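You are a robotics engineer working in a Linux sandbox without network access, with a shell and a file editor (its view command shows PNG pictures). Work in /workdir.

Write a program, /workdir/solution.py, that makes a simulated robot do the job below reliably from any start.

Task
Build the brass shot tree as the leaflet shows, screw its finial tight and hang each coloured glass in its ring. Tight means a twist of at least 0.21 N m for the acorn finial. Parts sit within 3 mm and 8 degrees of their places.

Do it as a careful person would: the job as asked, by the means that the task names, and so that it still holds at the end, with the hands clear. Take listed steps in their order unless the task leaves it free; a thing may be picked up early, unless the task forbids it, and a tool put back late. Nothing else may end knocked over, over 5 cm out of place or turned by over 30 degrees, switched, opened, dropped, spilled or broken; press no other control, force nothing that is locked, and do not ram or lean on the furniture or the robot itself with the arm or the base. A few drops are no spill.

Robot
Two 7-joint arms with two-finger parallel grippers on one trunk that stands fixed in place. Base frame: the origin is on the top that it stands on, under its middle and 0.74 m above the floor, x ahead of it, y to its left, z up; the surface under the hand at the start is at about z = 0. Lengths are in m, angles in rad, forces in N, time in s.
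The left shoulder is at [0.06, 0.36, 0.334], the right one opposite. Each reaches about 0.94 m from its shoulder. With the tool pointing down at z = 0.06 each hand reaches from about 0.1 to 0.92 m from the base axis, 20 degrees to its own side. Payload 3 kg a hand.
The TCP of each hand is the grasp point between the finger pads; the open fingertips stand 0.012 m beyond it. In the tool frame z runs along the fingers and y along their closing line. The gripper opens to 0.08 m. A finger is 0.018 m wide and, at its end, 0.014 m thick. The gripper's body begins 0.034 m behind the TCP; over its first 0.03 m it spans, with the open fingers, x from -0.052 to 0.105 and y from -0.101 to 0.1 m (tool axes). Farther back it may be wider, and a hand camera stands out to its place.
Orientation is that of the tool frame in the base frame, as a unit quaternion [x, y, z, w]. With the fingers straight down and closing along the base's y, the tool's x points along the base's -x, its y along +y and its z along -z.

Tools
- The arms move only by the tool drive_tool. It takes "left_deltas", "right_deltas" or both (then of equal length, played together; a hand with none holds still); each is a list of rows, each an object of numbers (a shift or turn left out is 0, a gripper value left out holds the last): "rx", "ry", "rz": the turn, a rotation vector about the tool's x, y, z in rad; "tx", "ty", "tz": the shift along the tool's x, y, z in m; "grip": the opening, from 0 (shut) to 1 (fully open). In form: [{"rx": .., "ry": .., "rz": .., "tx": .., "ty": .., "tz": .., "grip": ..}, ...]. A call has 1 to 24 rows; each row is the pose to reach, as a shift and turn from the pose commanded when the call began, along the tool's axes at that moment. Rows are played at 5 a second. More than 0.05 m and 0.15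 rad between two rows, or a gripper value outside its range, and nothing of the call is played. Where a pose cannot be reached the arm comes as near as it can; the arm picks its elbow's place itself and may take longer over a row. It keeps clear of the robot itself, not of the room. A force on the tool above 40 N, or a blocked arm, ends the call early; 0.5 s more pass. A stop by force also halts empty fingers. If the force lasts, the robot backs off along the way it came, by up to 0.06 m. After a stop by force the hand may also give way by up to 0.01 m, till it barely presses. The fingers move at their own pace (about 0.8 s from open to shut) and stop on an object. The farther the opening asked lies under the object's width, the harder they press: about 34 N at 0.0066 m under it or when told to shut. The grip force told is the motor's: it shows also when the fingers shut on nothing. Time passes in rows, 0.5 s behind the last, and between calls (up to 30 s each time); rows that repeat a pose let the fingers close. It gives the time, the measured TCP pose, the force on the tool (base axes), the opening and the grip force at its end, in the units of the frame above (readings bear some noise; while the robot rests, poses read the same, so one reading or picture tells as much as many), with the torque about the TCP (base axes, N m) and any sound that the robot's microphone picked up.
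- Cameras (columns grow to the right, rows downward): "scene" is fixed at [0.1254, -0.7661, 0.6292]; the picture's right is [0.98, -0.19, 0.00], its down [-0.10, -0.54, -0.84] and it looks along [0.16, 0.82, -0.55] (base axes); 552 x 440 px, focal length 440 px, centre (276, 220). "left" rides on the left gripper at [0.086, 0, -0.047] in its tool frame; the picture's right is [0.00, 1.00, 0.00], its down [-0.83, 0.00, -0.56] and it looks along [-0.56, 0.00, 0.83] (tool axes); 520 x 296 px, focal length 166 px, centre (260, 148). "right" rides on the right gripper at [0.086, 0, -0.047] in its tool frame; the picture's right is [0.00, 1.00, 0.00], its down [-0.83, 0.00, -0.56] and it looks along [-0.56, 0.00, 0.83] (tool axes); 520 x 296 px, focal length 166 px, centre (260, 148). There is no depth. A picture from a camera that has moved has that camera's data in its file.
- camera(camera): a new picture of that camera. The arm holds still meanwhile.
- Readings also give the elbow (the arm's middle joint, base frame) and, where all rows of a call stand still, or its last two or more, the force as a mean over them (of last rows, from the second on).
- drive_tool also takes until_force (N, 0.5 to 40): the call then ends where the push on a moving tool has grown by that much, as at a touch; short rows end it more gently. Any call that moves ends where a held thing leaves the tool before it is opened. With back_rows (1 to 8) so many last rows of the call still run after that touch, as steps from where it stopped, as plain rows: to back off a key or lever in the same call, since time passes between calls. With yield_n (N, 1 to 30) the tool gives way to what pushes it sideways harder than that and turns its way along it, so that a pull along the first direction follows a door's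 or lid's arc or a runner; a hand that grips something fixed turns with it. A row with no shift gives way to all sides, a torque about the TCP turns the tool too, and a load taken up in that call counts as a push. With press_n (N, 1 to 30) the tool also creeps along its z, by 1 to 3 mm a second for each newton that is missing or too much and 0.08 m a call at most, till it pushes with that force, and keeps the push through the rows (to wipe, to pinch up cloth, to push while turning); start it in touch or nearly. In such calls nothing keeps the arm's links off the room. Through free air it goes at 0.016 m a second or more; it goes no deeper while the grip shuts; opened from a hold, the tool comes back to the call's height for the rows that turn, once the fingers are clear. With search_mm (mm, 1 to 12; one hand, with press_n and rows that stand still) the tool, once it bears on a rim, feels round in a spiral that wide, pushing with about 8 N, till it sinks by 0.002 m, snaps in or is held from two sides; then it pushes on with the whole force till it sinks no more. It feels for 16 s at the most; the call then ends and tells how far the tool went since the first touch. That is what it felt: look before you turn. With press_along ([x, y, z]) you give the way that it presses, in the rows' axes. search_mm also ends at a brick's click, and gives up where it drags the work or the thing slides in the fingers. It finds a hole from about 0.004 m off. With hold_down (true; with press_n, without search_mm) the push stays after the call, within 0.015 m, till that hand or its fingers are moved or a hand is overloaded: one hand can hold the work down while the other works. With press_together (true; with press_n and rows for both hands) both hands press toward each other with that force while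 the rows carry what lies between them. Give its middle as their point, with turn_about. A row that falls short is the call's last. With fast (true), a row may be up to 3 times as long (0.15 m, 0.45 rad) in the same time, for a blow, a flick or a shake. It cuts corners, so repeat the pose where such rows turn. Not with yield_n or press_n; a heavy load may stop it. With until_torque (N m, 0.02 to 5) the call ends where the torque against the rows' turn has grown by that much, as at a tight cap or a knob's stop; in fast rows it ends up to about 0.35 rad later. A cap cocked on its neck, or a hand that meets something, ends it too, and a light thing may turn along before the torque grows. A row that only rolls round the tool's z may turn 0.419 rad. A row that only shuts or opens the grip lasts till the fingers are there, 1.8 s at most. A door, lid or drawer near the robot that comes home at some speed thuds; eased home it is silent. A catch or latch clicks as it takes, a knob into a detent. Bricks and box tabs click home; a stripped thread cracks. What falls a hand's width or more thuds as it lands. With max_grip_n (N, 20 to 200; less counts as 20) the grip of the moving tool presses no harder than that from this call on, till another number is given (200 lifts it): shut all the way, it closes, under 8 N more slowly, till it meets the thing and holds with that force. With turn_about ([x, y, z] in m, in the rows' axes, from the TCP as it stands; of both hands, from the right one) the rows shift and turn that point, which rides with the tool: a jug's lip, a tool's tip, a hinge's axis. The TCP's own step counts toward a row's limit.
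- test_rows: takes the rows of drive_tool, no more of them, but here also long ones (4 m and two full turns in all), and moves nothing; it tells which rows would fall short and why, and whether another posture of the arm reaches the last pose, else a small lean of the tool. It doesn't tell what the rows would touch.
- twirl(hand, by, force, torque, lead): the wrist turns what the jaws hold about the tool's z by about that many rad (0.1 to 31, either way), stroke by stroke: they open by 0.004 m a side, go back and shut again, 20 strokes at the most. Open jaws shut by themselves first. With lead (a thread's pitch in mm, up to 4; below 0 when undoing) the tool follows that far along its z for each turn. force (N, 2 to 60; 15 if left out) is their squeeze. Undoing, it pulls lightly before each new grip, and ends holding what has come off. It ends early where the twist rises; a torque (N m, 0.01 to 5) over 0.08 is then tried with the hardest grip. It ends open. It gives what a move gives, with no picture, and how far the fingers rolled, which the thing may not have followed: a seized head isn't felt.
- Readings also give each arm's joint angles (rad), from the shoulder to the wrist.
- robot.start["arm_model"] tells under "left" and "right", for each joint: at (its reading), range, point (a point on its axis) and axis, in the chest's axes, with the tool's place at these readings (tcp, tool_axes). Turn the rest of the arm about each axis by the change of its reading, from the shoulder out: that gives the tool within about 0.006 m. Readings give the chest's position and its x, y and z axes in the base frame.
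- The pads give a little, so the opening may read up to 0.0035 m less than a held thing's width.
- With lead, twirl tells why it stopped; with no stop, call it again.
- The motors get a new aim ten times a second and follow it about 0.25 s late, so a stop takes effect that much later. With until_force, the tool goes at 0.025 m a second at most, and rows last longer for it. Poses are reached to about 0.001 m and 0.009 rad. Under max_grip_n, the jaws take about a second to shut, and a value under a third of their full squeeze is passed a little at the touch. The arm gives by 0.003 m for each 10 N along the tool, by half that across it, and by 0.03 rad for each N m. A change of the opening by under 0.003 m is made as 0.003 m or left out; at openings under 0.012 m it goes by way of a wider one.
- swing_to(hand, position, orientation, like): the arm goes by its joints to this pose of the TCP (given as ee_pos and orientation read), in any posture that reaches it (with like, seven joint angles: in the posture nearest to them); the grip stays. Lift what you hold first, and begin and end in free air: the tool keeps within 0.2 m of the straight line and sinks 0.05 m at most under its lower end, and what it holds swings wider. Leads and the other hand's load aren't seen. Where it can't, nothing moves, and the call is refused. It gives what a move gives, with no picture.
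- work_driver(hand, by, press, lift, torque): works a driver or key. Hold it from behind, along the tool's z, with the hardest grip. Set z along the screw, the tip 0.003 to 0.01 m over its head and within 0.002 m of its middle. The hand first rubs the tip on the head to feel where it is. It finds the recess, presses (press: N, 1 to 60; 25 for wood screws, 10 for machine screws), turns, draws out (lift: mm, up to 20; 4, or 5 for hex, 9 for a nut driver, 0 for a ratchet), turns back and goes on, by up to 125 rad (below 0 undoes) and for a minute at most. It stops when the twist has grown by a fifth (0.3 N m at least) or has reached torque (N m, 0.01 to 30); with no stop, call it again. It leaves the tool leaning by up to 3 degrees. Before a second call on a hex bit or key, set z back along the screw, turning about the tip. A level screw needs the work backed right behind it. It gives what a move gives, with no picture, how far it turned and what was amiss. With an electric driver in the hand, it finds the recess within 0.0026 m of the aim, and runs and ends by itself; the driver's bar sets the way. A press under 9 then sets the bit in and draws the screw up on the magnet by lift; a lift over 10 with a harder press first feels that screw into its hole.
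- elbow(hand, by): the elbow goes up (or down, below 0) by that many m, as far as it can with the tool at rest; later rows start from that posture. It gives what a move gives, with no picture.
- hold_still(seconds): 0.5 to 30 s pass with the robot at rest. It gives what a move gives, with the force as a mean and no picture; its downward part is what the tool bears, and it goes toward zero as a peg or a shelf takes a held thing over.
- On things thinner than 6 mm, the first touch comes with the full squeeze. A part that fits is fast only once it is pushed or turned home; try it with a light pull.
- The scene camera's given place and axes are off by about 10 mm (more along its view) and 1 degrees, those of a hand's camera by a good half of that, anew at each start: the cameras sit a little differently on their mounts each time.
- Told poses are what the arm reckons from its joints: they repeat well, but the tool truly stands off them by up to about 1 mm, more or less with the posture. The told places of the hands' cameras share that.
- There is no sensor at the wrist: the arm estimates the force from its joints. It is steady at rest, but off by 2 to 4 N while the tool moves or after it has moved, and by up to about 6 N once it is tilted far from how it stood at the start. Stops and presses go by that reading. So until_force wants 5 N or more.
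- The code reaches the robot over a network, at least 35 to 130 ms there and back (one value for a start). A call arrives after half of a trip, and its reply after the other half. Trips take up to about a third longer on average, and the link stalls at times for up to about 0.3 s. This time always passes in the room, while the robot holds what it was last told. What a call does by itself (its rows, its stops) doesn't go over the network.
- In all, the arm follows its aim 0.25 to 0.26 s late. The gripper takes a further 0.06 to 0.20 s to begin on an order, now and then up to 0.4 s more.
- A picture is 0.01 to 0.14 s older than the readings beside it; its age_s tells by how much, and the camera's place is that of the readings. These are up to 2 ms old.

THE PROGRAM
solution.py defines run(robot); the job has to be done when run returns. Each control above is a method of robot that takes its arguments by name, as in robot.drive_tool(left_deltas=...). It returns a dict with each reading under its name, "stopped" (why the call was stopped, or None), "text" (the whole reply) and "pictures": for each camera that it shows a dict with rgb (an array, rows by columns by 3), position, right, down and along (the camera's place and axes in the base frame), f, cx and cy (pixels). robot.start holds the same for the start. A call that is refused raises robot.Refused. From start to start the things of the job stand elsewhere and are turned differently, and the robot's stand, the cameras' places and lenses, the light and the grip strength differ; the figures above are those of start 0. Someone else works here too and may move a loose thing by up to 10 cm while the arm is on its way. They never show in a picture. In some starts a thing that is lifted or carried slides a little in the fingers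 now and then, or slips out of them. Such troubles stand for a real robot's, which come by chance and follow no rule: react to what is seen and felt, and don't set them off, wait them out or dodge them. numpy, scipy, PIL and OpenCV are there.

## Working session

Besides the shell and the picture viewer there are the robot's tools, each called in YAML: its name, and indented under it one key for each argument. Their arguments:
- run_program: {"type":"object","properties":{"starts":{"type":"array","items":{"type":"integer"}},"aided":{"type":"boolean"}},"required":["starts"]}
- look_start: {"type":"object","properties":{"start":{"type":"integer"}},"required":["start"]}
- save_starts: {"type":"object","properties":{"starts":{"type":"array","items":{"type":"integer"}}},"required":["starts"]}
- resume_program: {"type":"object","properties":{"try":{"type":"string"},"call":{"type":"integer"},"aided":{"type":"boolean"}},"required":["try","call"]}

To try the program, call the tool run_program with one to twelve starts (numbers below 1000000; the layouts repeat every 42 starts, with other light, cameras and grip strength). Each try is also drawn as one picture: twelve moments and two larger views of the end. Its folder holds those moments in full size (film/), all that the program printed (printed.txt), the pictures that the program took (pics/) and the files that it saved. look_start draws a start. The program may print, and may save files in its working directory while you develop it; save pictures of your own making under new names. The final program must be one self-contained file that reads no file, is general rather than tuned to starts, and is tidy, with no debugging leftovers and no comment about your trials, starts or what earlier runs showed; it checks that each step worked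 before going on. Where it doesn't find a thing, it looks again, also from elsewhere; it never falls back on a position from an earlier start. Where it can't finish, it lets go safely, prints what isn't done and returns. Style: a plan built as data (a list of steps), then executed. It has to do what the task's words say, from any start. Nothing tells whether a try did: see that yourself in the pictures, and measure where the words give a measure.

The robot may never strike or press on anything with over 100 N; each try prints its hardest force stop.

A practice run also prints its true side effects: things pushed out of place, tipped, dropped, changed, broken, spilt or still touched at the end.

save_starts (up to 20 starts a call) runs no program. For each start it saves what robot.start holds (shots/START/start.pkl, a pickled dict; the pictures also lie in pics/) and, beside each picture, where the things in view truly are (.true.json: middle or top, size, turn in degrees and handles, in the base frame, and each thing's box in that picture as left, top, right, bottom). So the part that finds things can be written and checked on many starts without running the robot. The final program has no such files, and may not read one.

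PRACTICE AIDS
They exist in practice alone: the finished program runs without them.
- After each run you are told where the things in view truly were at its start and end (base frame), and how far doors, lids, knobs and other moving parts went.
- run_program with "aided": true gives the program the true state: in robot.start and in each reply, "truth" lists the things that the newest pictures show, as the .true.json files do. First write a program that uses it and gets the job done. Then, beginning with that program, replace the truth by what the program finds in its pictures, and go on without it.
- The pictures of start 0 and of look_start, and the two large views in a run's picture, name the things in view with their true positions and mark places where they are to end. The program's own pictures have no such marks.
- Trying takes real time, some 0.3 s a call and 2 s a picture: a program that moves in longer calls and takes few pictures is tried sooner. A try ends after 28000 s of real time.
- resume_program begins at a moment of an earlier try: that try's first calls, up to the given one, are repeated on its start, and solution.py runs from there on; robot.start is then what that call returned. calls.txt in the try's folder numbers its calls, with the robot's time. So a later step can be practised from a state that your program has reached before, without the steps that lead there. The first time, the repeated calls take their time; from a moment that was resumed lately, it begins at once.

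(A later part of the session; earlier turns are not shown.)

run_program:
  starts: [354,365,376,387,398,409]

```text
start 354: the program ran to its end; ended at 1077 s after 509 calls; force stops 0; side effects: none; picture: runs/072_start354/film.png
truly, at the start (base frame, m): tree stand middle [0.313, 0.05, 0.108], turned -78.0 degrees; long tree arm middle [0.375, 0.18, 0.009], turned 0.0 degrees; spacer sleeve middle [0.14, -0.119, 0.023], turned -104.0 degrees; green shooter glass middle [0.449, 0.031, 0.029], turned -98.0 degrees; green shooter glass middle [0.381, -0.175, 0.029], turned -129.0 degrees; medium tree arm middle [0.31, 0.262, 0.009], turned 1.0 degrees; spacer sleeve middle [0.5, -0.14, 0.023], turned -55.0 degrees; orange shooter glass middle [0.431, -0.092, 0.029], turned 138.0 degrees; orange shooter glass middle [0.304, -0.284, 0.029], turned 123.0 degrees; short tree arm middle [0.297, 0.378, 0.009], turned -22.0 degrees; blue shooter glass middle [0.149, -0.223, 0.029], turned 22.0 degrees; blue shooter glass middle [0.421, -0.279, 0.029], turned 40.0 degrees; acorn finial middle [0.522, -0.07, 0.012], turned -4.0 degrees; shot tree leaflet middle [0.667, -0.103, 0.133], turned -89.0 degrees; red dasher bottle middle [0.465, -0.375, 0.05], turned -90.0 degrees; absinthe glass middle [0.42, 0.595, 0.053], turned -90.0 degrees
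truly, at the end (base frame, m): tree stand middle [0.313, 0.05, 0.108], turned -78.0 degrees; long tree arm middle [0.313, 0.05, 0.067], turned 43.0 degrees; spacer sleeve middle [0.313, 0.05, 0.099], turned -79.0 degrees; green shooter glass middle [0.406, 0.136, 0.056], turned -55.0 degrees; green shooter glass middle [0.22, -0.037, 0.056], turned 4.0 degrees; medium tree arm middle [0.313, 0.05, 0.131], turned -78.0 degrees; spacer sleeve middle [0.313, 0.05, 0.163], turned 49.0 degrees; orange shooter glass middle [0.293, 0.146, 0.12], turned -105.0 degrees; orange shooter glass middle [0.333, -0.046, 0.12], turned -44.0 degrees; short tree arm middle [0.313, 0.05, 0.195], turned -17.0 degrees; blue shooter glass middle [0.249, 0.069, 0.184], turned -55.0 degrees; blue shooter glass middle [0.379, 0.03, 0.184], turned -67.0 degrees; acorn finial middle [0.313, 0.05, 0.225], turned 25.0 degrees; copper stirring spoon middle [0.237, -0.727, 0.021], turned -90.0 degrees; spoon holder middle [0.237, -0.72, 0.013], turned -90.0 degrees; bar board middle [0.38, -0.73, 0.022], turned -90.0 degrees
The tree is built, its finial is tight and the six glasses hang in their rings.

start 365: the program ran to its end; ended at 1083 s after 484 calls; force stops 0; side effects: none; picture: runs/072_start365/film.png
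truly, at the start (base frame, m): tree stand middle [0.45, 0.148, 0.108], turned -3.0 degrees; long tree arm middle [0.434, 0.267, 0.009], turned 1.0 degrees; spacer sleeve middle [0.237, 0.092, 0.023], turned -172.0 degrees; green shooter glass middle [0.409, -0.096, 0.029], turned -89.0 degrees; green shooter glass middle [0.082, 0.135, 0.029], turned 156.0 degrees; medium tree arm middle [0.409, 0.346, 0.009], turned -6.0 degrees; spacer sleeve middle [0.342, 0.061, 0.023], turned 127.0 degrees; orange shooter glass middle [0.433, 0.006, 0.029], turned -48.0 degrees; orange shooter glass middle [0.373, -0.178, 0.029], turned 110.0 degrees; short tree arm middle [0.373, 0.473, 0.009], turned -30.0 degrees; blue shooter glass middle [0.196, 0.17, 0.029], turned -22.0 degrees; blue shooter glass middle [0.18, -0.207, 0.029], turned -33.0 degrees; acorn finial middle [0.524, 0.002, 0.012], turned -18.0 degrees; shot tree leaflet middle [0.664, -0.046, 0.133], turned -88.0 degrees; red dasher bottle middle [0.465, -0.275, 0.05], turned -90.0 degrees; small rye bottle middle [0.49, -0.365, 0.07], turned -90.0 degrees
truly, at the end (base frame, m): tree stand middle [0.45, 0.147, 0.108], turned -3.0 degrees; long tree arm middle [0.45, 0.148, 0.067], turned 55.0 degrees; spacer sleeve middle [0.45, 0.148, 0.163], turned 173.0 degrees; green shooter glass middle [0.523, 0.252, 0.056], turned -123.0 degrees; green shooter glass middle [0.378, 0.044, 0.056], turned -13.0 degrees; medium tree arm middle [0.45, 0.147, 0.131], turned -64.0 degrees; spacer sleeve middle [0.451, 0.147, 0.099], turned 121.0 degrees; orange shooter glass middle [0.407, 0.234, 0.12], turned 68.0 degrees; orange shooter glass middle [0.493, 0.059, 0.12], turned -44.0 degrees; short tree arm middle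 [0.45, 0.148, 0.195], turned -5.0 degrees; blue shooter glass middle [0.383, 0.155, 0.184], turned -13.0 degrees; blue shooter glass middle [0.519, 0.14, 0.184], turned -142.0 degrees; acorn finial middle [0.45, 0.147, 0.225], turned 24.0 degrees; absinthe glass middle [0.42, 0.695, 0.053], turned -90.0 degrees; absinthe glass middle [0.42, 0.795, 0.053], turned -90.0 degrees; copper stirring spoon middle [0.237, -0.627, 0.021], turned -90.0 degrees
The tree is built, its finial is tight and the six glasses hang in their rings.

start 376: the program ran to its end; ended at 1049 s after 546 calls; force stops 0; side effects: none; picture: runs/072_start376/film.png
truly, at the start (base frame, m): tree stand middle [0.316, 0.053, 0.108], turned -91.0 degrees; long tree arm middle [0.375, 0.18, 0.009], turned 0.0 degrees; spacer sleeve middle [0.446, 0.105, 0.023], turned -1.0 degrees; green shooter glass middle [0.496, -0.165, 0.029], turned -67.0 degrees; green shooter glass middle [0.319, -0.203, 0.029], turned 67.0 degrees; medium tree arm middle [0.416, 0.404, 0.009], turned -18.0 degrees; spacer sleeve middle [0.444, -0.092, 0.023], turned 110.0 degrees; orange shooter glass middle [0.47, -0.259, 0.029], turned 79.0 degrees; orange shooter glass middle [0.326, -0.086, 0.029], turned -113.0 degrees; short tree arm middle [0.27, 0.274, 0.009], turned -171.0 degrees; blue shooter glass middle [0.478, -0.014, 0.029], turned -98.0 degrees; mist pump middle [0.36, -0.385, 0.057], turned -90.0 degrees; red dasher bottle middle [0.465, -0.375, 0.05], turned -90.0 degrees; pump holder middle [0.36, -0.385, 0.039], turned -90.0 degrees; shot tree leaflet middle [0.668, -0.109, 0.133], turned -89.0 degrees; small rye bottle middle [0.49, -0.465, 0.07], turned -90.0 degrees
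truly, at the end (base frame, m): tree stand middle [0.316, 0.053, 0.108], turned -91.0 degrees; long tree arm middle [0.315, 0.052, 0.067], turned -31.0 degrees; spacer sleeve middle [0.315, 0.053, 0.099], turned 13.0 degrees; green shooter glass middle [0.207, 0.119, 0.056], turned -143.0 degrees; green shooter glass middle [0.422, -0.012, 0.056], turned 140.0 degrees; medium tree arm middle [0.316, 0.053, 0.131], turned 28.0 degrees; spacer sleeve middle [0.316, 0.053, 0.163], turned 102.0 degrees; orange shooter glass middle [0.402, 0.098, 0.12], turned 17.0 degrees; orange shooter glass middle [0.229, 0.008, 0.12], turned 141.0 degrees; short tree arm middle [0.315, 0.052, 0.195], turned 89.0 degrees; blue shooter glass middle [0.316, -0.015, 0.184], turned -98.0 degrees; blue shooter glass middle [0.316, 0.119, 0.184], turned -78.0 degrees; acorn finial middle [0.316, 0.053, 0.225], turned -51.0 degrees; copper stirring spoon middle [0.237, -0.727, 0.021], turned -90.0 degrees; absinthe glass middle [0.42, 0.695, 0.053], turned -90.0 degrees; spoon holder middle [0.237, -0.72, 0.013], turned -90.0 degrees
The tree is built, its finial is tight and the six glasses hang in their rings.

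start 387: the program ran to its end; ended at 1013 s after 507 calls; force stops 0; side effects: none; picture: runs/072_start387/film.png
truly, at the start (base frame, m): tree stand middle [0.264, 0.001, 0.108], turned 179.0 degrees; long tree arm middle [0.343, 0.131, 0.009], turned -3.0 degrees; spacer sleeve middle [0.209, -0.128, 0.023], turned 7.0 degrees; green shooter glass middle [0.222, -0.305, 0.029], turned 11.0 degrees; green shooter glass middle [0.405, -0.327, 0.029], turned -93.0 degrees; medium tree arm middle [0.424, 0.214, 0.009], turned 3.0 degrees; spacer sleeve middle [0.383, -0.132, 0.023], turned 107.0 degrees; orange shooter glass middle [0.394, -0.237, 0.029], turned -147.0 degrees; orange shooter glass middle [0.323, -0.127, 0.029], turned 75.0 degrees; short tree arm middle [0.349, 0.347, 0.009], turned 167.0 degrees; blue shooter glass middle [0.407, -0.055, 0.029], turned 75.0 degrees; blue shooter glass middle [0.141, -0.131, 0.029], turned 13.0 degrees; acorn finial middle [0.296, -0.308, 0.012], turned 163.0 degrees; small rye bottle middle [0.44, -0.515, 0.07], turned -90.0 degrees; red dasher bottle middle [0.415, -0.425, 0.05], turned -90.0 degrees; mist pump middle [0.31, -0.435, 0.057], turned -90.0 degrees
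truly, at the end (base frame, m): tree stand middle [0.264, 0.001, 0.108], turned 179.0 degrees; long tree arm middle [0.264, 0.001, 0.067], turned -61.0 degrees; spacer sleeve middle [0.264, 0.002, 0.099], turned 83.0 degrees; green shooter glass middle [0.203, 0.111, 0.056], turned -94.0 degrees; green shooter glass middle [0.326, -0.11, 0.056], turned 131.0 degrees; medium tree arm middle [0.264, 0.001, 0.131], turned -1.0 degrees; spacer sleeve middle [0.264, 0.001, 0.163], turned 74.0 degrees; orange shooter glass middle [0.361, -0.001, 0.12], turned -88.0 degrees; orange shooter glass middle [0.166, 0.003, 0.12], turned -76.0 degrees; short tree arm middle [0.264, 0.001, 0.195], turned 60.0 degrees; blue shooter glass middle [0.23, -0.059, 0.184], turned -46.0 degrees; blue shooter glass middle [0.299, 0.06, 0.184], turned -92.0 degrees; acorn finial middle [0.264, 0.001, 0.225], turned -62.0 degrees; copper stirring spoon middle [0.187, -0.777, 0.021], turned -90.0 degrees; bar board middle [0.33, -0.78, 0.022], turned -90.0 degrees; spoon holder middle [0.187, -0.77, 0.013], turned -90.0 degrees
The tree is built, its finial is tight and the six glasses hang in their rings.

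start 398: the program ran to its end; ended at 1017 s after 490 calls; force stops 0; side effects: none; picture: runs/072_start398/film.png
truly, at the start (base frame, m): tree stand middle [0.294, 0.263, 0.108], turned 0.0 degrees; long tree arm middle [0.448, 0.379, 0.009], turned 179.0 degrees; spacer sleeve middle [0.35, 0.101, 0.023], turned -149.0 degrees; green shooter glass middle [0.43, 0.205, 0.029], turned -88.0 degrees; green shooter glass middle [0.318, -0.082, 0.029], turned 46.0 degrees; medium tree arm middle [0.422, 0.451, 0.009], turned -1.0 degrees; spacer sleeve middle [0.344, 0.013, 0.023], turned -123.0 degrees; orange shooter glass middle [0.463, 0.094, 0.029], turned 15.0 degrees; orange shooter glass middle [0.275, 0.118, 0.029], turned -103.0 degrees; short tree arm middle [0.217, 0.57, 0.009], turned -15.0 degrees; blue shooter glass middle [0.28, 0.037, 0.029], turned 135.0 degrees; blue shooter glass middle [0.115, 0.211, 0.029], turned 82.0 degrees; acorn finial middle [0.149, 0.052, 0.012], turned -87.0 degrees; shot tree leaflet middle [0.674, 0.09, 0.133], turned -90.0 degrees; mist pump middle [0.36, -0.185, 0.057], turned -90.0 degrees; red dasher bottle middle [0.465, -0.175, 0.05], turned -90.0 degrees
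truly, at the end (base frame, m): tree stand middle [0.294, 0.263, 0.108], turned 0.0 degrees; long tree arm middle [0.293, 0.263, 0.067], turned -119.0 degrees; spacer sleeve middle [0.293, 0.263, 0.099], turned -62.0 degrees; green shooter glass middle [0.354, 0.375, 0.056], turned -12.0 degrees; green shooter glass middle [0.233, 0.153, 0.056], turned -147.0 degrees; medium tree arm middle [0.294, 0.263, 0.131], turned -57.0 degrees; spacer sleeve middle [0.293, 0.263, 0.163], turned 55.0 degrees; orange shooter glass middle [0.241, 0.345, 0.12], turned 138.0 degrees; orange shooter glass middle [0.347, 0.181, 0.12], turned -116.0 degrees; short tree arm middle [0.293, 0.263, 0.195], turned 1.0 degrees; blue shooter glass middle [0.362, 0.263, 0.184], turned 165.0 degrees; blue shooter glass middle [0.226, 0.261, 0.184], turned 128.0 degrees; acorn finial middle [0.294, 0.263, 0.225], turned 55.0 degrees; absinthe glass middle [0.42, 0.795, 0.053], turned -90.0 degrees; absinthe glass middle [0.42, 0.895, 0.053], turned -90.0 degrees; copper stirring spoon middle [0.237, -0.527, 0.021], turned -90.0 degrees
The tree is built, its finial is tight and the six glasses hang in their rings.

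start 409: the program ran to its end; ended at 1226 s after 642 calls; force stops 0; side effects: none; picture: runs/072_start409/film.png
truly, at the start (base frame, m): tree stand middle [0.328, 0.154, 0.108], turned -93.0 degrees; long tree arm middle [0.375, 0.28, 0.009], turned 0.0 degrees; spacer sleeve middle [0.205, 0.425, 0.023], turned -43.0 degrees; green shooter glass middle [0.472, 0.076, 0.029], turned -127.0 degrees; medium tree arm middle [0.382, 0.348, 0.009], turned 1.0 degrees; orange shooter glass middle [0.189, -0.122, 0.029], turned -30.0 degrees; orange shooter glass middle [0.437, -0.021, 0.029], turned -33.0 degrees; short tree arm middle [0.423, 0.465, 0.009], turned -23.0 degrees; blue shooter glass middle [0.481, -0.119, 0.029], turned 51.0 degrees; blue shooter glass middle [0.171, -0.014, 0.029], turned -157.0 degrees; acorn finial middle [0.095, 0.063, 0.012], turned 102.0 degrees; shot tree leaflet middle [0.674, -0.01, 0.133], turned -90.0 degrees; absinthe glass middle [0.42, 0.695, 0.053], turned -90.0 degrees; mist pump middle [0.36, -0.285, 0.057], turned -90.0 degrees; red dasher bottle middle [0.465, -0.275, 0.05], turned -90.0 degrees; absinthe glass middle [0.42, 0.795, 0.053], turned -90.0 degrees
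truly, at the end (base frame, m): tree stand middle [0.328, 0.154, 0.108], turned -94.0 degrees; long tree arm middle [0.328, 0.154, 0.067], turned 27.0 degrees; spacer sleeve middle [0.327, 0.154, 0.163], turned -123.0 degrees; green shooter glass middle [0.441, 0.212, 0.056], turned -143.0 degrees; green shooter glass middle [0.215, 0.095, 0.056], turned -74.0 degrees; medium tree arm middle [0.328, 0.154, 0.131], turned -93.0 degrees; spacer sleeve middle [0.328, 0.154, 0.099], turned 20.0 degrees; orange shooter glass middle [0.322, 0.057, 0.12], turned -94.0 degrees; orange shooter glass middle [0.333, 0.252, 0.12], turned 129.0 degrees; short tree arm middle [0.328, 0.154, 0.195], turned -35.0 degrees; blue shooter glass middle [0.383, 0.116, 0.184], turned -179.0 degrees; blue shooter glass middle [0.273, 0.193, 0.184], turned -132.0 degrees; acorn finial middle [0.328, 0.154, 0.225], turned 3.0 degrees; absinthe glass middle [0.42, 0.695, 0.053], turned -90.0 degrees; absinthe glass middle [0.42, 0.795, 0.053], turned -90.0 degrees; slotted spoon middle [0.212, 0.727, 0.016], turned -90.0 degrees
thread the medium arm: the medium arm is not where it was
thread the sleeve: the sleeve is not seen in its place
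hang the blue glass: the blue glass slipped out of the right hand
The tree is built, its finial is tight and the six glasses hang in their rings.
```

run_program:
  starts: [420,431,442,453,464,475]

```text
start 420: the program ran to its end; ended at 1496 s after 703 calls; force stops 0; side effects: none; picture: runs/073_start420/film.png
truly, at the start (base frame, m): tree stand middle [0.285, 0.044, 0.108], turned -88.0 degrees; long tree arm middle [0.319, 0.171, 0.009], turned 4.0 degrees; spacer sleeve middle [0.227, -0.261, 0.023], turned -113.0 degrees; green shooter glass middle [0.371, -0.264, 0.029], turned 120.0 degrees; green shooter glass middle [0.419, -0.045, 0.029], turned 44.0 degrees; medium tree arm middle [0.342, 0.261, 0.009], turned -4.0 degrees; spacer sleeve middle [0.131, -0.1, 0.023], turned 7.0 degrees; orange shooter glass middle [0.194, -0.185, 0.029], turned 144.0 degrees; orange shooter glass middle [0.294, -0.09, 0.029], turned 90.0 degrees; short tree arm middle [0.318, 0.366, 0.009], turned -11.0 degrees; blue shooter glass middle [0.367, -0.181, 0.029], turned 99.0 degrees; blue shooter glass middle [0.444, 0.042, 0.029], turned -43.0 degrees; acorn finial middle [0.291, -0.274, 0.012], turned -30.0 degrees; shot tree leaflet middle [0.618, -0.205, 0.133], turned -90.0 degrees; red dasher bottle middle [0.415, -0.375, 0.05], turned -90.0 degrees; small rye bottle middle [0.44, -0.465, 0.07], turned -90.0 degrees
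truly, at the end (base frame, m): tree stand middle [0.285, 0.044, 0.108], turned -89.0 degrees; long tree arm middle [0.285, 0.044, 0.067], turned 31.0 degrees; spacer sleeve middle [0.285, 0.043, 0.163], turned -156.0 degrees; green shooter glass middle [0.178, -0.02, 0.056], turned -150.0 degrees; green shooter glass middle [0.394, 0.108, 0.056], turned 135.0 degrees; medium tree arm middle [0.285, 0.044, 0.131], turned -88.0 degrees; spacer sleeve middle [0.285, 0.044, 0.099], turned 30.0 degrees; orange shooter glass middle [0.287, -0.054, 0.12], turned -50.0 degrees; orange shooter glass middle [0.283, 0.14, 0.12], turned 123.0 degrees; short tree arm middle [0.285, 0.043, 0.195], turned -28.0 degrees; blue shooter glass middle [0.345, 0.011, 0.184], turned -74.0 degrees; blue shooter glass middle [0.225, 0.076, 0.184], turned 108.0 degrees; acorn finial middle [0.285, 0.044, 0.225], turned -3.0 degrees; copper stirring spoon middle [0.187, -0.727, 0.021], turned -90.0 degrees; absinthe glass middle [0.37, 0.595, 0.053], turned -90.0 degrees; bar board middle [0.33, -0.73, 0.022], turned -90.0 degrees
hang the green glass: the green glass slipped out of the left hand
hang the blue glass: the blue glass slipped out of the right hand
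hang the blue glass: the blue glass slipped out of the left hand
The tree is built, its finial is tight and the six glasses hang in their rings.

start 431: the program ran to its end; ended at 1110 s after 568 calls; force stops 0; side effects: none; picture: runs/073_start431/film.png
truly, at the start (base frame, m): tree stand middle [0.365, 0.036, 0.108], turned 176.0 degrees; long tree arm middle [0.324, 0.165, 0.009], turned 0.0 degrees; green shooter glass middle [0.412, -0.277, 0.029], turned -79.0 degrees; green shooter glass middle [0.365, -0.094, 0.029], turned -69.0 degrees; medium tree arm middle [0.203, 0.253, 0.009], turned 6.0 degrees; spacer sleeve middle [0.482, -0.008, 0.023], turned 133.0 degrees; orange shooter glass middle [0.356, -0.18, 0.029], turned 122.0 degrees; short tree arm middle [0.303, 0.387, 0.009], turned 26.0 degrees; blue shooter glass middle [0.23, -0.107, 0.029], turned -15.0 degrees; acorn finial middle [0.29, -0.132, 0.012], turned 142.0 degrees; shot tree leaflet middle [0.624, -0.11, 0.133], turned -90.0 degrees; mist pump middle [0.31, -0.385, 0.057], turned -90.0 degrees; red dasher bottle middle [0.415, -0.375, 0.05], turned -90.0 degrees; small rye bottle middle [0.44, -0.465, 0.07], turned -90.0 degrees; pump holder middle [0.31, -0.385, 0.039], turned -90.0 degrees; absinthe glass middle [0.37, 0.595, 0.053], turned -90.0 degrees
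truly, at the end (base frame, m): tree stand middle [0.365, 0.036, 0.108], turned 176.0 degrees; long tree arm middle [0.365, 0.036, 0.067], turned -121.0 degrees; spacer sleeve middle [0.365, 0.036, 0.163], turned -22.0 degrees; green shooter glass middle [0.432, 0.144, 0.056], turned -109.0 degrees; green shooter glass middle [0.3, -0.071, 0.056], turned 80.0 degrees; medium tree arm middle [0.365, 0.036, 0.131], turned -64.0 degrees; spacer sleeve middle [0.366, 0.036, 0.099], turned 69.0 degrees; orange shooter glass middle [0.322, 0.123, 0.12], turned 64.0 degrees; orange shooter glass middle [0.408, -0.052, 0.12], turned 146.0 degrees; short tree arm middle [0.365, 0.036, 0.195], turned -2.0 degrees; blue shooter glass middle [0.297, 0.037, 0.184], turned -30.0 degrees; blue shooter glass middle [0.434, 0.033, 0.184], turned -87.0 degrees; acorn finial middle [0.365, 0.036, 0.225], turned 71.0 degrees; absinthe glass middle [0.37, 0.695, 0.053], turned -90.0 degrees; copper stirring spoon middle [0.187, -0.727, 0.021], turned -90.0 degrees; absinthe glass middle [0.37, 0.595, 0.053], turned -90.0 degrees
The tree is built, its finial is tight and the six glasses hang in their rings.

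start 442: the program ran to its end; ended at 971 s after 485 calls; force stops 0; side effects: none; picture: runs/073_start442/film.png
truly, at the start (base frame, m): tree stand middle [0.308, 0.053, 0.108], turned -95.0 degrees; long tree arm middle [0.371, 0.178, 0.009], turned 1.0 degrees; spacer sleeve middle [0.068, -0.054, 0.023], turned -73.0 degrees; green shooter glass middle [0.358, -0.172, 0.029], turned 84.0 degrees; green shooter glass middle [0.233, -0.172, 0.029], turned 86.0 degrees; medium tree arm middle [0.407, 0.254, 0.009], turned -2.0 degrees; spacer sleeve middle [0.101, 0.071, 0.023], turned -138.0 degrees; orange shooter glass middle [0.494, -0.289, 0.029], turned -154.0 degrees; orange shooter glass middle [0.386, -0.271, 0.029], turned -87.0 degrees; short tree arm middle [0.29, 0.381, 0.009], turned 136.0 degrees; blue shooter glass middle [0.472, -0.075, 0.029], turned -137.0 degrees; blue shooter glass middle [0.327, -0.087, 0.029], turned -134.0 degrees; acorn finial middle [0.441, 0.038, 0.012], turned 44.0 degrees; shot tree leaflet middle [0.674, -0.11, 0.133], turned -90.0 degrees; absinthe glass middle [0.42, 0.595, 0.053], turned -90.0 degrees; red dasher bottle middle [0.465, -0.375, 0.05], turned -90.0 degrees
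truly, at the end (base frame, m): tree stand middle [0.308, 0.053, 0.108], turned -95.0 degrees; long tree arm middle [0.308, 0.053, 0.067], turned 24.0 degrees; spacer sleeve middle [0.309, 0.053, 0.163], turned -4.0 degrees; green shooter glass middle [0.425, 0.105, 0.056], turned 34.0 degrees; green shooter glass middle [0.192, 0.002, 0.056], turned -175.0 degrees; medium tree arm middle [0.308, 0.053, 0.131], turned -94.0 degrees; orange shooter glass middle [0.301, -0.044, 0.12], turned 36.0 degrees; orange shooter glass middle [0.316, 0.151, 0.12], turned -151.0 degrees; short tree arm middle [0.308, 0.053, 0.195], turned 145.0 degrees; blue shooter glass middle [0.364, 0.013, 0.184], turned -127.0 degrees; blue shooter glass middle [0.252, 0.093, 0.184], turned 9.0 degrees; acorn finial middle [0.308, 0.053, 0.225], turned -36.0 degrees; copper stirring spoon middle [0.237, -0.727, 0.021], turned -90.0 degrees; absinthe glass middle [0.42, 0.695, 0.053], turned -90.0 degrees; spoon holder middle [0.237, -0.72, 0.013], turned -90.0 degrees; slotted spoon middle [0.212, 0.627, 0.016], turned -90.0 degrees
The tree is built, its finial is tight and the six glasses hang in their rings.

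start 453: the program ran to its end; ended at 1169 s after 594 calls; force stops 0; side effects: none; picture: runs/073_start453/film.png
truly, at the start (base frame, m): tree stand middle [0.337, 0.05, 0.108], turned -90.0 degrees; long tree arm middle [0.33, 0.181, 0.009], turned 176.0 degrees; spacer sleeve middle [0.445, 0.045, 0.023], turned -43.0 degrees; green shooter glass middle [0.204, -0.014, 0.029], turned 133.0 degrees; green shooter glass middle [0.455, -0.137, 0.029], turned 90.0 degrees; medium tree arm middle [0.368, 0.279, 0.009], turned -1.0 degrees; spacer sleeve middle [0.392, -0.151, 0.023], turned -101.0 degrees; orange shooter glass middle [0.464, -0.222, 0.029], turned -92.0 degrees; orange shooter glass middle [0.3, -0.08, 0.029], turned -58.0 degrees; short tree arm middle [0.421, 0.386, 0.009], turned 27.0 degrees; blue shooter glass middle [0.387, -0.26, 0.029], turned -110.0 degrees; acorn finial middle [0.313, -0.255, 0.012], turned -38.0 degrees; shot tree leaflet middle [0.665, -0.125, 0.133], turned -90.0 degrees; red dasher bottle middle [0.465, -0.375, 0.05], turned -90.0 degrees; mist pump middle [0.36, -0.385, 0.057], turned -90.0 degrees; small rye bottle middle [0.49, -0.465, 0.07], turned -90.0 degrees
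truly, at the end (base frame, m): tree stand middle [0.337, 0.05, 0.108], turned -90.0 degrees; long tree arm middle [0.337, 0.05, 0.067], turned 148.0 degrees; spacer sleeve middle [0.337, 0.051, 0.099], turned -16.0 degrees; green shooter glass middle [0.231, 0.117, 0.056], turned 32.0 degrees; green shooter glass middle [0.444, -0.017, 0.056], turned 148.0 degrees; medium tree arm middle [0.337, 0.05, 0.131], turned 28.0 degrees; spacer sleeve middle [0.337, 0.05, 0.163], turned -42.0 degrees; orange shooter glass middle [0.424, 0.096, 0.12], turned 0.0 degrees; orange shooter glass middle [0.251, 0.005, 0.12], turned -41.0 degrees; short tree arm middle [0.337, 0.05, 0.195], turned -90.0 degrees; blue shooter glass middle [0.337, -0.018, 0.184], turned -129.0 degrees; blue shooter glass middle [0.336, 0.118, 0.184], turned -170.0 degrees; acorn finial middle [0.337, 0.05, 0.225], turned 171.0 degrees; copper stirring spoon middle [0.237, -0.727, 0.021], turned -90.0 degrees; absinthe glass middle [0.42, 0.695, 0.053], turned -90.0 degrees; spoon holder middle [0.237, -0.72, 0.013], turned -90.0 degrees
set_on the finial: the finial slipped out of the left hand
hang the green glass: the green glass slipped out of the left hand
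hang the green glass: the green glass slipped out of the right hand
The tree is built, its finial is tight and the six glasses hang in their rings.

start 464: the program ran to its end; ended at 1208 s after 571 calls; force stops 0; side effects: none; picture: runs/073_start464/film.png
truly, at the start (base frame, m): tree stand middle [0.327, 0.042, 0.108], turned -94.0 degrees; long tree arm middle [0.353, 0.181, 0.009], turned 0.0 degrees; spacer sleeve middle [0.243, -0.093, 0.023], turned -43.0 degrees; green shooter glass middle [0.459, -0.21, 0.029], turned -72.0 degrees; green shooter glass middle [0.27, -0.169, 0.029], turned 83.0 degrees; medium tree arm middle [0.385, 0.255, 0.009], turned 0.0 degrees; spacer sleeve middle [0.204, 0.114, 0.023], turned -65.0 degrees; orange shooter glass middle [0.424, -0.101, 0.029], turned 87.0 degrees; orange shooter glass middle [0.498, 0.024, 0.029], turned 123.0 degrees; short tree arm middle [0.301, 0.388, 0.009], turned 70.0 degrees; blue shooter glass middle [0.176, -0.059, 0.029], turned 148.0 degrees; blue shooter glass middle [0.494, -0.065, 0.029], turned 95.0 degrees; acorn finial middle [0.29, -0.072, 0.012], turned 97.0 degrees; shot tree leaflet middle [0.659, -0.102, 0.133], turned -89.0 degrees; absinthe glass middle [0.42, 0.595, 0.053], turned -90.0 degrees; red dasher bottle middle [0.465, -0.375, 0.05], turned -90.0 degrees
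truly, at the end (base frame, m): tree stand middle [0.327, 0.042, 0.108], turned -94.0 degrees; long tree arm middle [0.327, 0.042, 0.067], turned 144.0 degrees; spacer sleeve middle [0.327, 0.043, 0.099], turned -78.0 degrees; green shooter glass middle [0.43, -0.032, 0.056], turned 13.0 degrees; green shooter glass middle [0.224, 0.116, 0.056], turned 33.0 degrees; medium tree arm middle [0.327, 0.042, 0.131], turned 24.0 degrees; spacer sleeve middle [0.327, 0.042, 0.163], turned -54.0 degrees; orange shooter glass middle [0.416, 0.082, 0.12], turned 170.0 degrees; orange shooter glass middle [0.24, 0.003, 0.12], turned -61.0 degrees; short tree arm middle [0.327, 0.042, 0.195], turned -97.0 degrees; blue shooter glass middle [0.32, -0.026, 0.184], turned -99.0 degrees; blue shooter glass middle [0.336, 0.11, 0.184], turned 177.0 degrees; acorn finial middle [0.327, 0.042, 0.225], turned -69.0 degrees; copper stirring spoon middle [0.237, -0.727, 0.021], turned -90.0 degrees; absinthe glass middle [0.42, 0.695, 0.053], turned -90.0 degrees; spoon holder middle [0.237, -0.72, 0.013], turned -90.0 degrees
The tree is built, its finial is tight and the six glasses hang in their rings.

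start 475: the program ran to its end; ended at 976 s after 481 calls; force stops 0; side effects: none; picture: runs/073_start475/film.png
truly, at the start (base frame, m): tree stand middle [0.357, 0.061, 0.108], turned -92.0 degrees; long tree arm middle [0.375, 0.18, 0.009], turned 0.0 degrees; spacer sleeve middle [0.205, 0.243, 0.023], turned 52.0 degrees; green shooter glass middle [0.398, -0.085, 0.029], turned 7.0 degrees; green shooter glass middle [0.222, -0.001, 0.029], turned -172.0 degrees; medium tree arm middle [0.416, 0.255, 0.009], turned 1.0 degrees; spacer sleeve middle [0.129, 0.013, 0.023], turned 28.0 degrees; orange shooter glass middle [0.473, -0.22, 0.029], turned 51.0 degrees; orange shooter glass middle [0.495, 0.0, 0.029], turned -55.0 degrees; short tree arm middle [0.278, 0.376, 0.009], turned 15.0 degrees; blue shooter glass middle [0.523, -0.104, 0.029], turned 177.0 degrees; blue shooter glass middle [0.266, -0.285, 0.029], turned 89.0 degrees; acorn finial middle [0.288, -0.129, 0.012], turned 26.0 degrees; shot tree leaflet middle [0.674, -0.11, 0.133], turned -90.0 degrees; red dasher bottle middle [0.465, -0.375, 0.05], turned -90.0 degrees; absinthe glass middle [0.42, 0.595, 0.053], turned -90.0 degrees
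truly, at the end (base frame, m): tree stand middle [0.357, 0.061, 0.108], turned -93.0 degrees; long tree arm middle [0.357, 0.061, 0.067], turned -33.0 degrees; spacer sleeve middle [0.356, 0.061, 0.163], turned 61.0 degrees; green shooter glass middle [0.463, -0.008, 0.056], turned 38.0 degrees; green shooter glass middle [0.252, 0.129, 0.056], turned 65.0 degrees; medium tree arm middle [0.357, 0.061, 0.131], turned -153.0 degrees; spacer sleeve middle [0.357, 0.061, 0.099], turned -27.0 degrees; orange shooter glass middle [0.269, 0.018, 0.12], turned 33.0 degrees; orange shooter glass middle [0.444, 0.105, 0.12], turned -165.0 degrees; short tree arm middle [0.357, 0.061, 0.195], turned 87.0 degrees; blue shooter glass middle [0.354, -0.007, 0.184], turned -109.0 degrees; blue shooter glass middle [0.36, 0.13, 0.184], turned 57.0 degrees; acorn finial middle [0.357, 0.061, 0.225], turned -45.0 degrees; copper stirring spoon middle [0.237, -0.727, 0.021], turned -90.0 degrees; absinthe glass middle [0.42, 0.695, 0.053], turned -90.0 degrees; spoon holder middle [0.237, -0.72, 0.013], turned -90.0 degrees
The tree is built, its finial is tight and the six glasses hang in their rings.
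```

```bash
cd /workdir; cmp solution.py dev/final_072.py && cmp solution.py runs/073_start475/solution.py && echo "tested file in place"; grep -n -i -E "open\(|pickle|truth|imwrite|time\.sleep|trial|start [0-9]|debug|TODO" solution.py; grep -n -E "^(import|from) " solution.py; grep -n "print(" solution.py; python -m pyflakes solution.py 2>&1 | head -3; sed -n 1,14p solution.py
python - <<'E'
import cv2,glob,numpy as np
rows=[]
for r in ('073_start442','073_start420'):
    f=sorted(glob.glob(f'/workdir/runs/{r}/pics/*.png'),key=lambda s:int(s.split('/')[-1].split('_')[0]))[-4:]
    rows.append(np.hstack([cv2.imread(x)[:,70:450] for x in f]))
cv2.imwrite('/workdir/v/a.png',np.vstack(rows))
E
```

```text
tested file in place
6:import re
7:from contextlib import suppress
8:from dataclasses import dataclass, field, replace
9:from functools import cached_property, lru_cache, partial
10:from itertools import compress, islice, product
12:import cv2
13:import numpy as np
14:from scipy import ndimage
15:from scipy.spatial import cKDTree
16:from scipy.spatial.transform import Rotation
1857:                print(f'{step}: {trouble}')
1882:                    print(f'letting go: {trouble}')
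2303:        print(f'Stopped: {trouble}. Not done: {", ".join(map(str, steps))}.')
2307:        print('The tree is built, its finial is tight and the six glasses hang in their rings.')
python3.13: No module named pyflakes
"""Builds the brass shot tree, tightens its finial and hangs the six glasses.

PLAN, near the end, lists the steps and Job carries them out. Eyes finds the things by fitting their edges to the
hand cameras' pictures, Bench plans ways among them, and Hand drives an arm.
"""
import re
from contextlib import suppress
from dataclasses import dataclass, field, replace
from functools import cached_property, lru_cache, partial
from itertools import compress, islice, product

import cv2
import numpy as np
from scipy import ndimage
```

View /workdir/v/a.png

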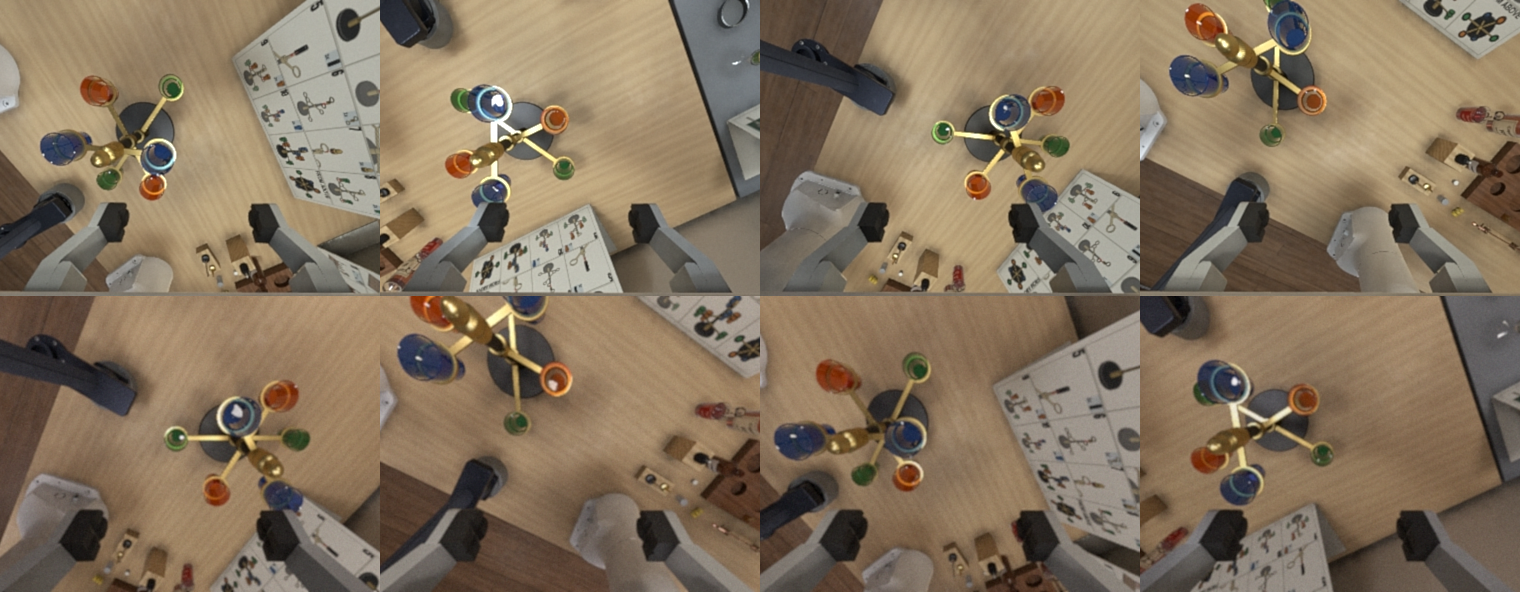

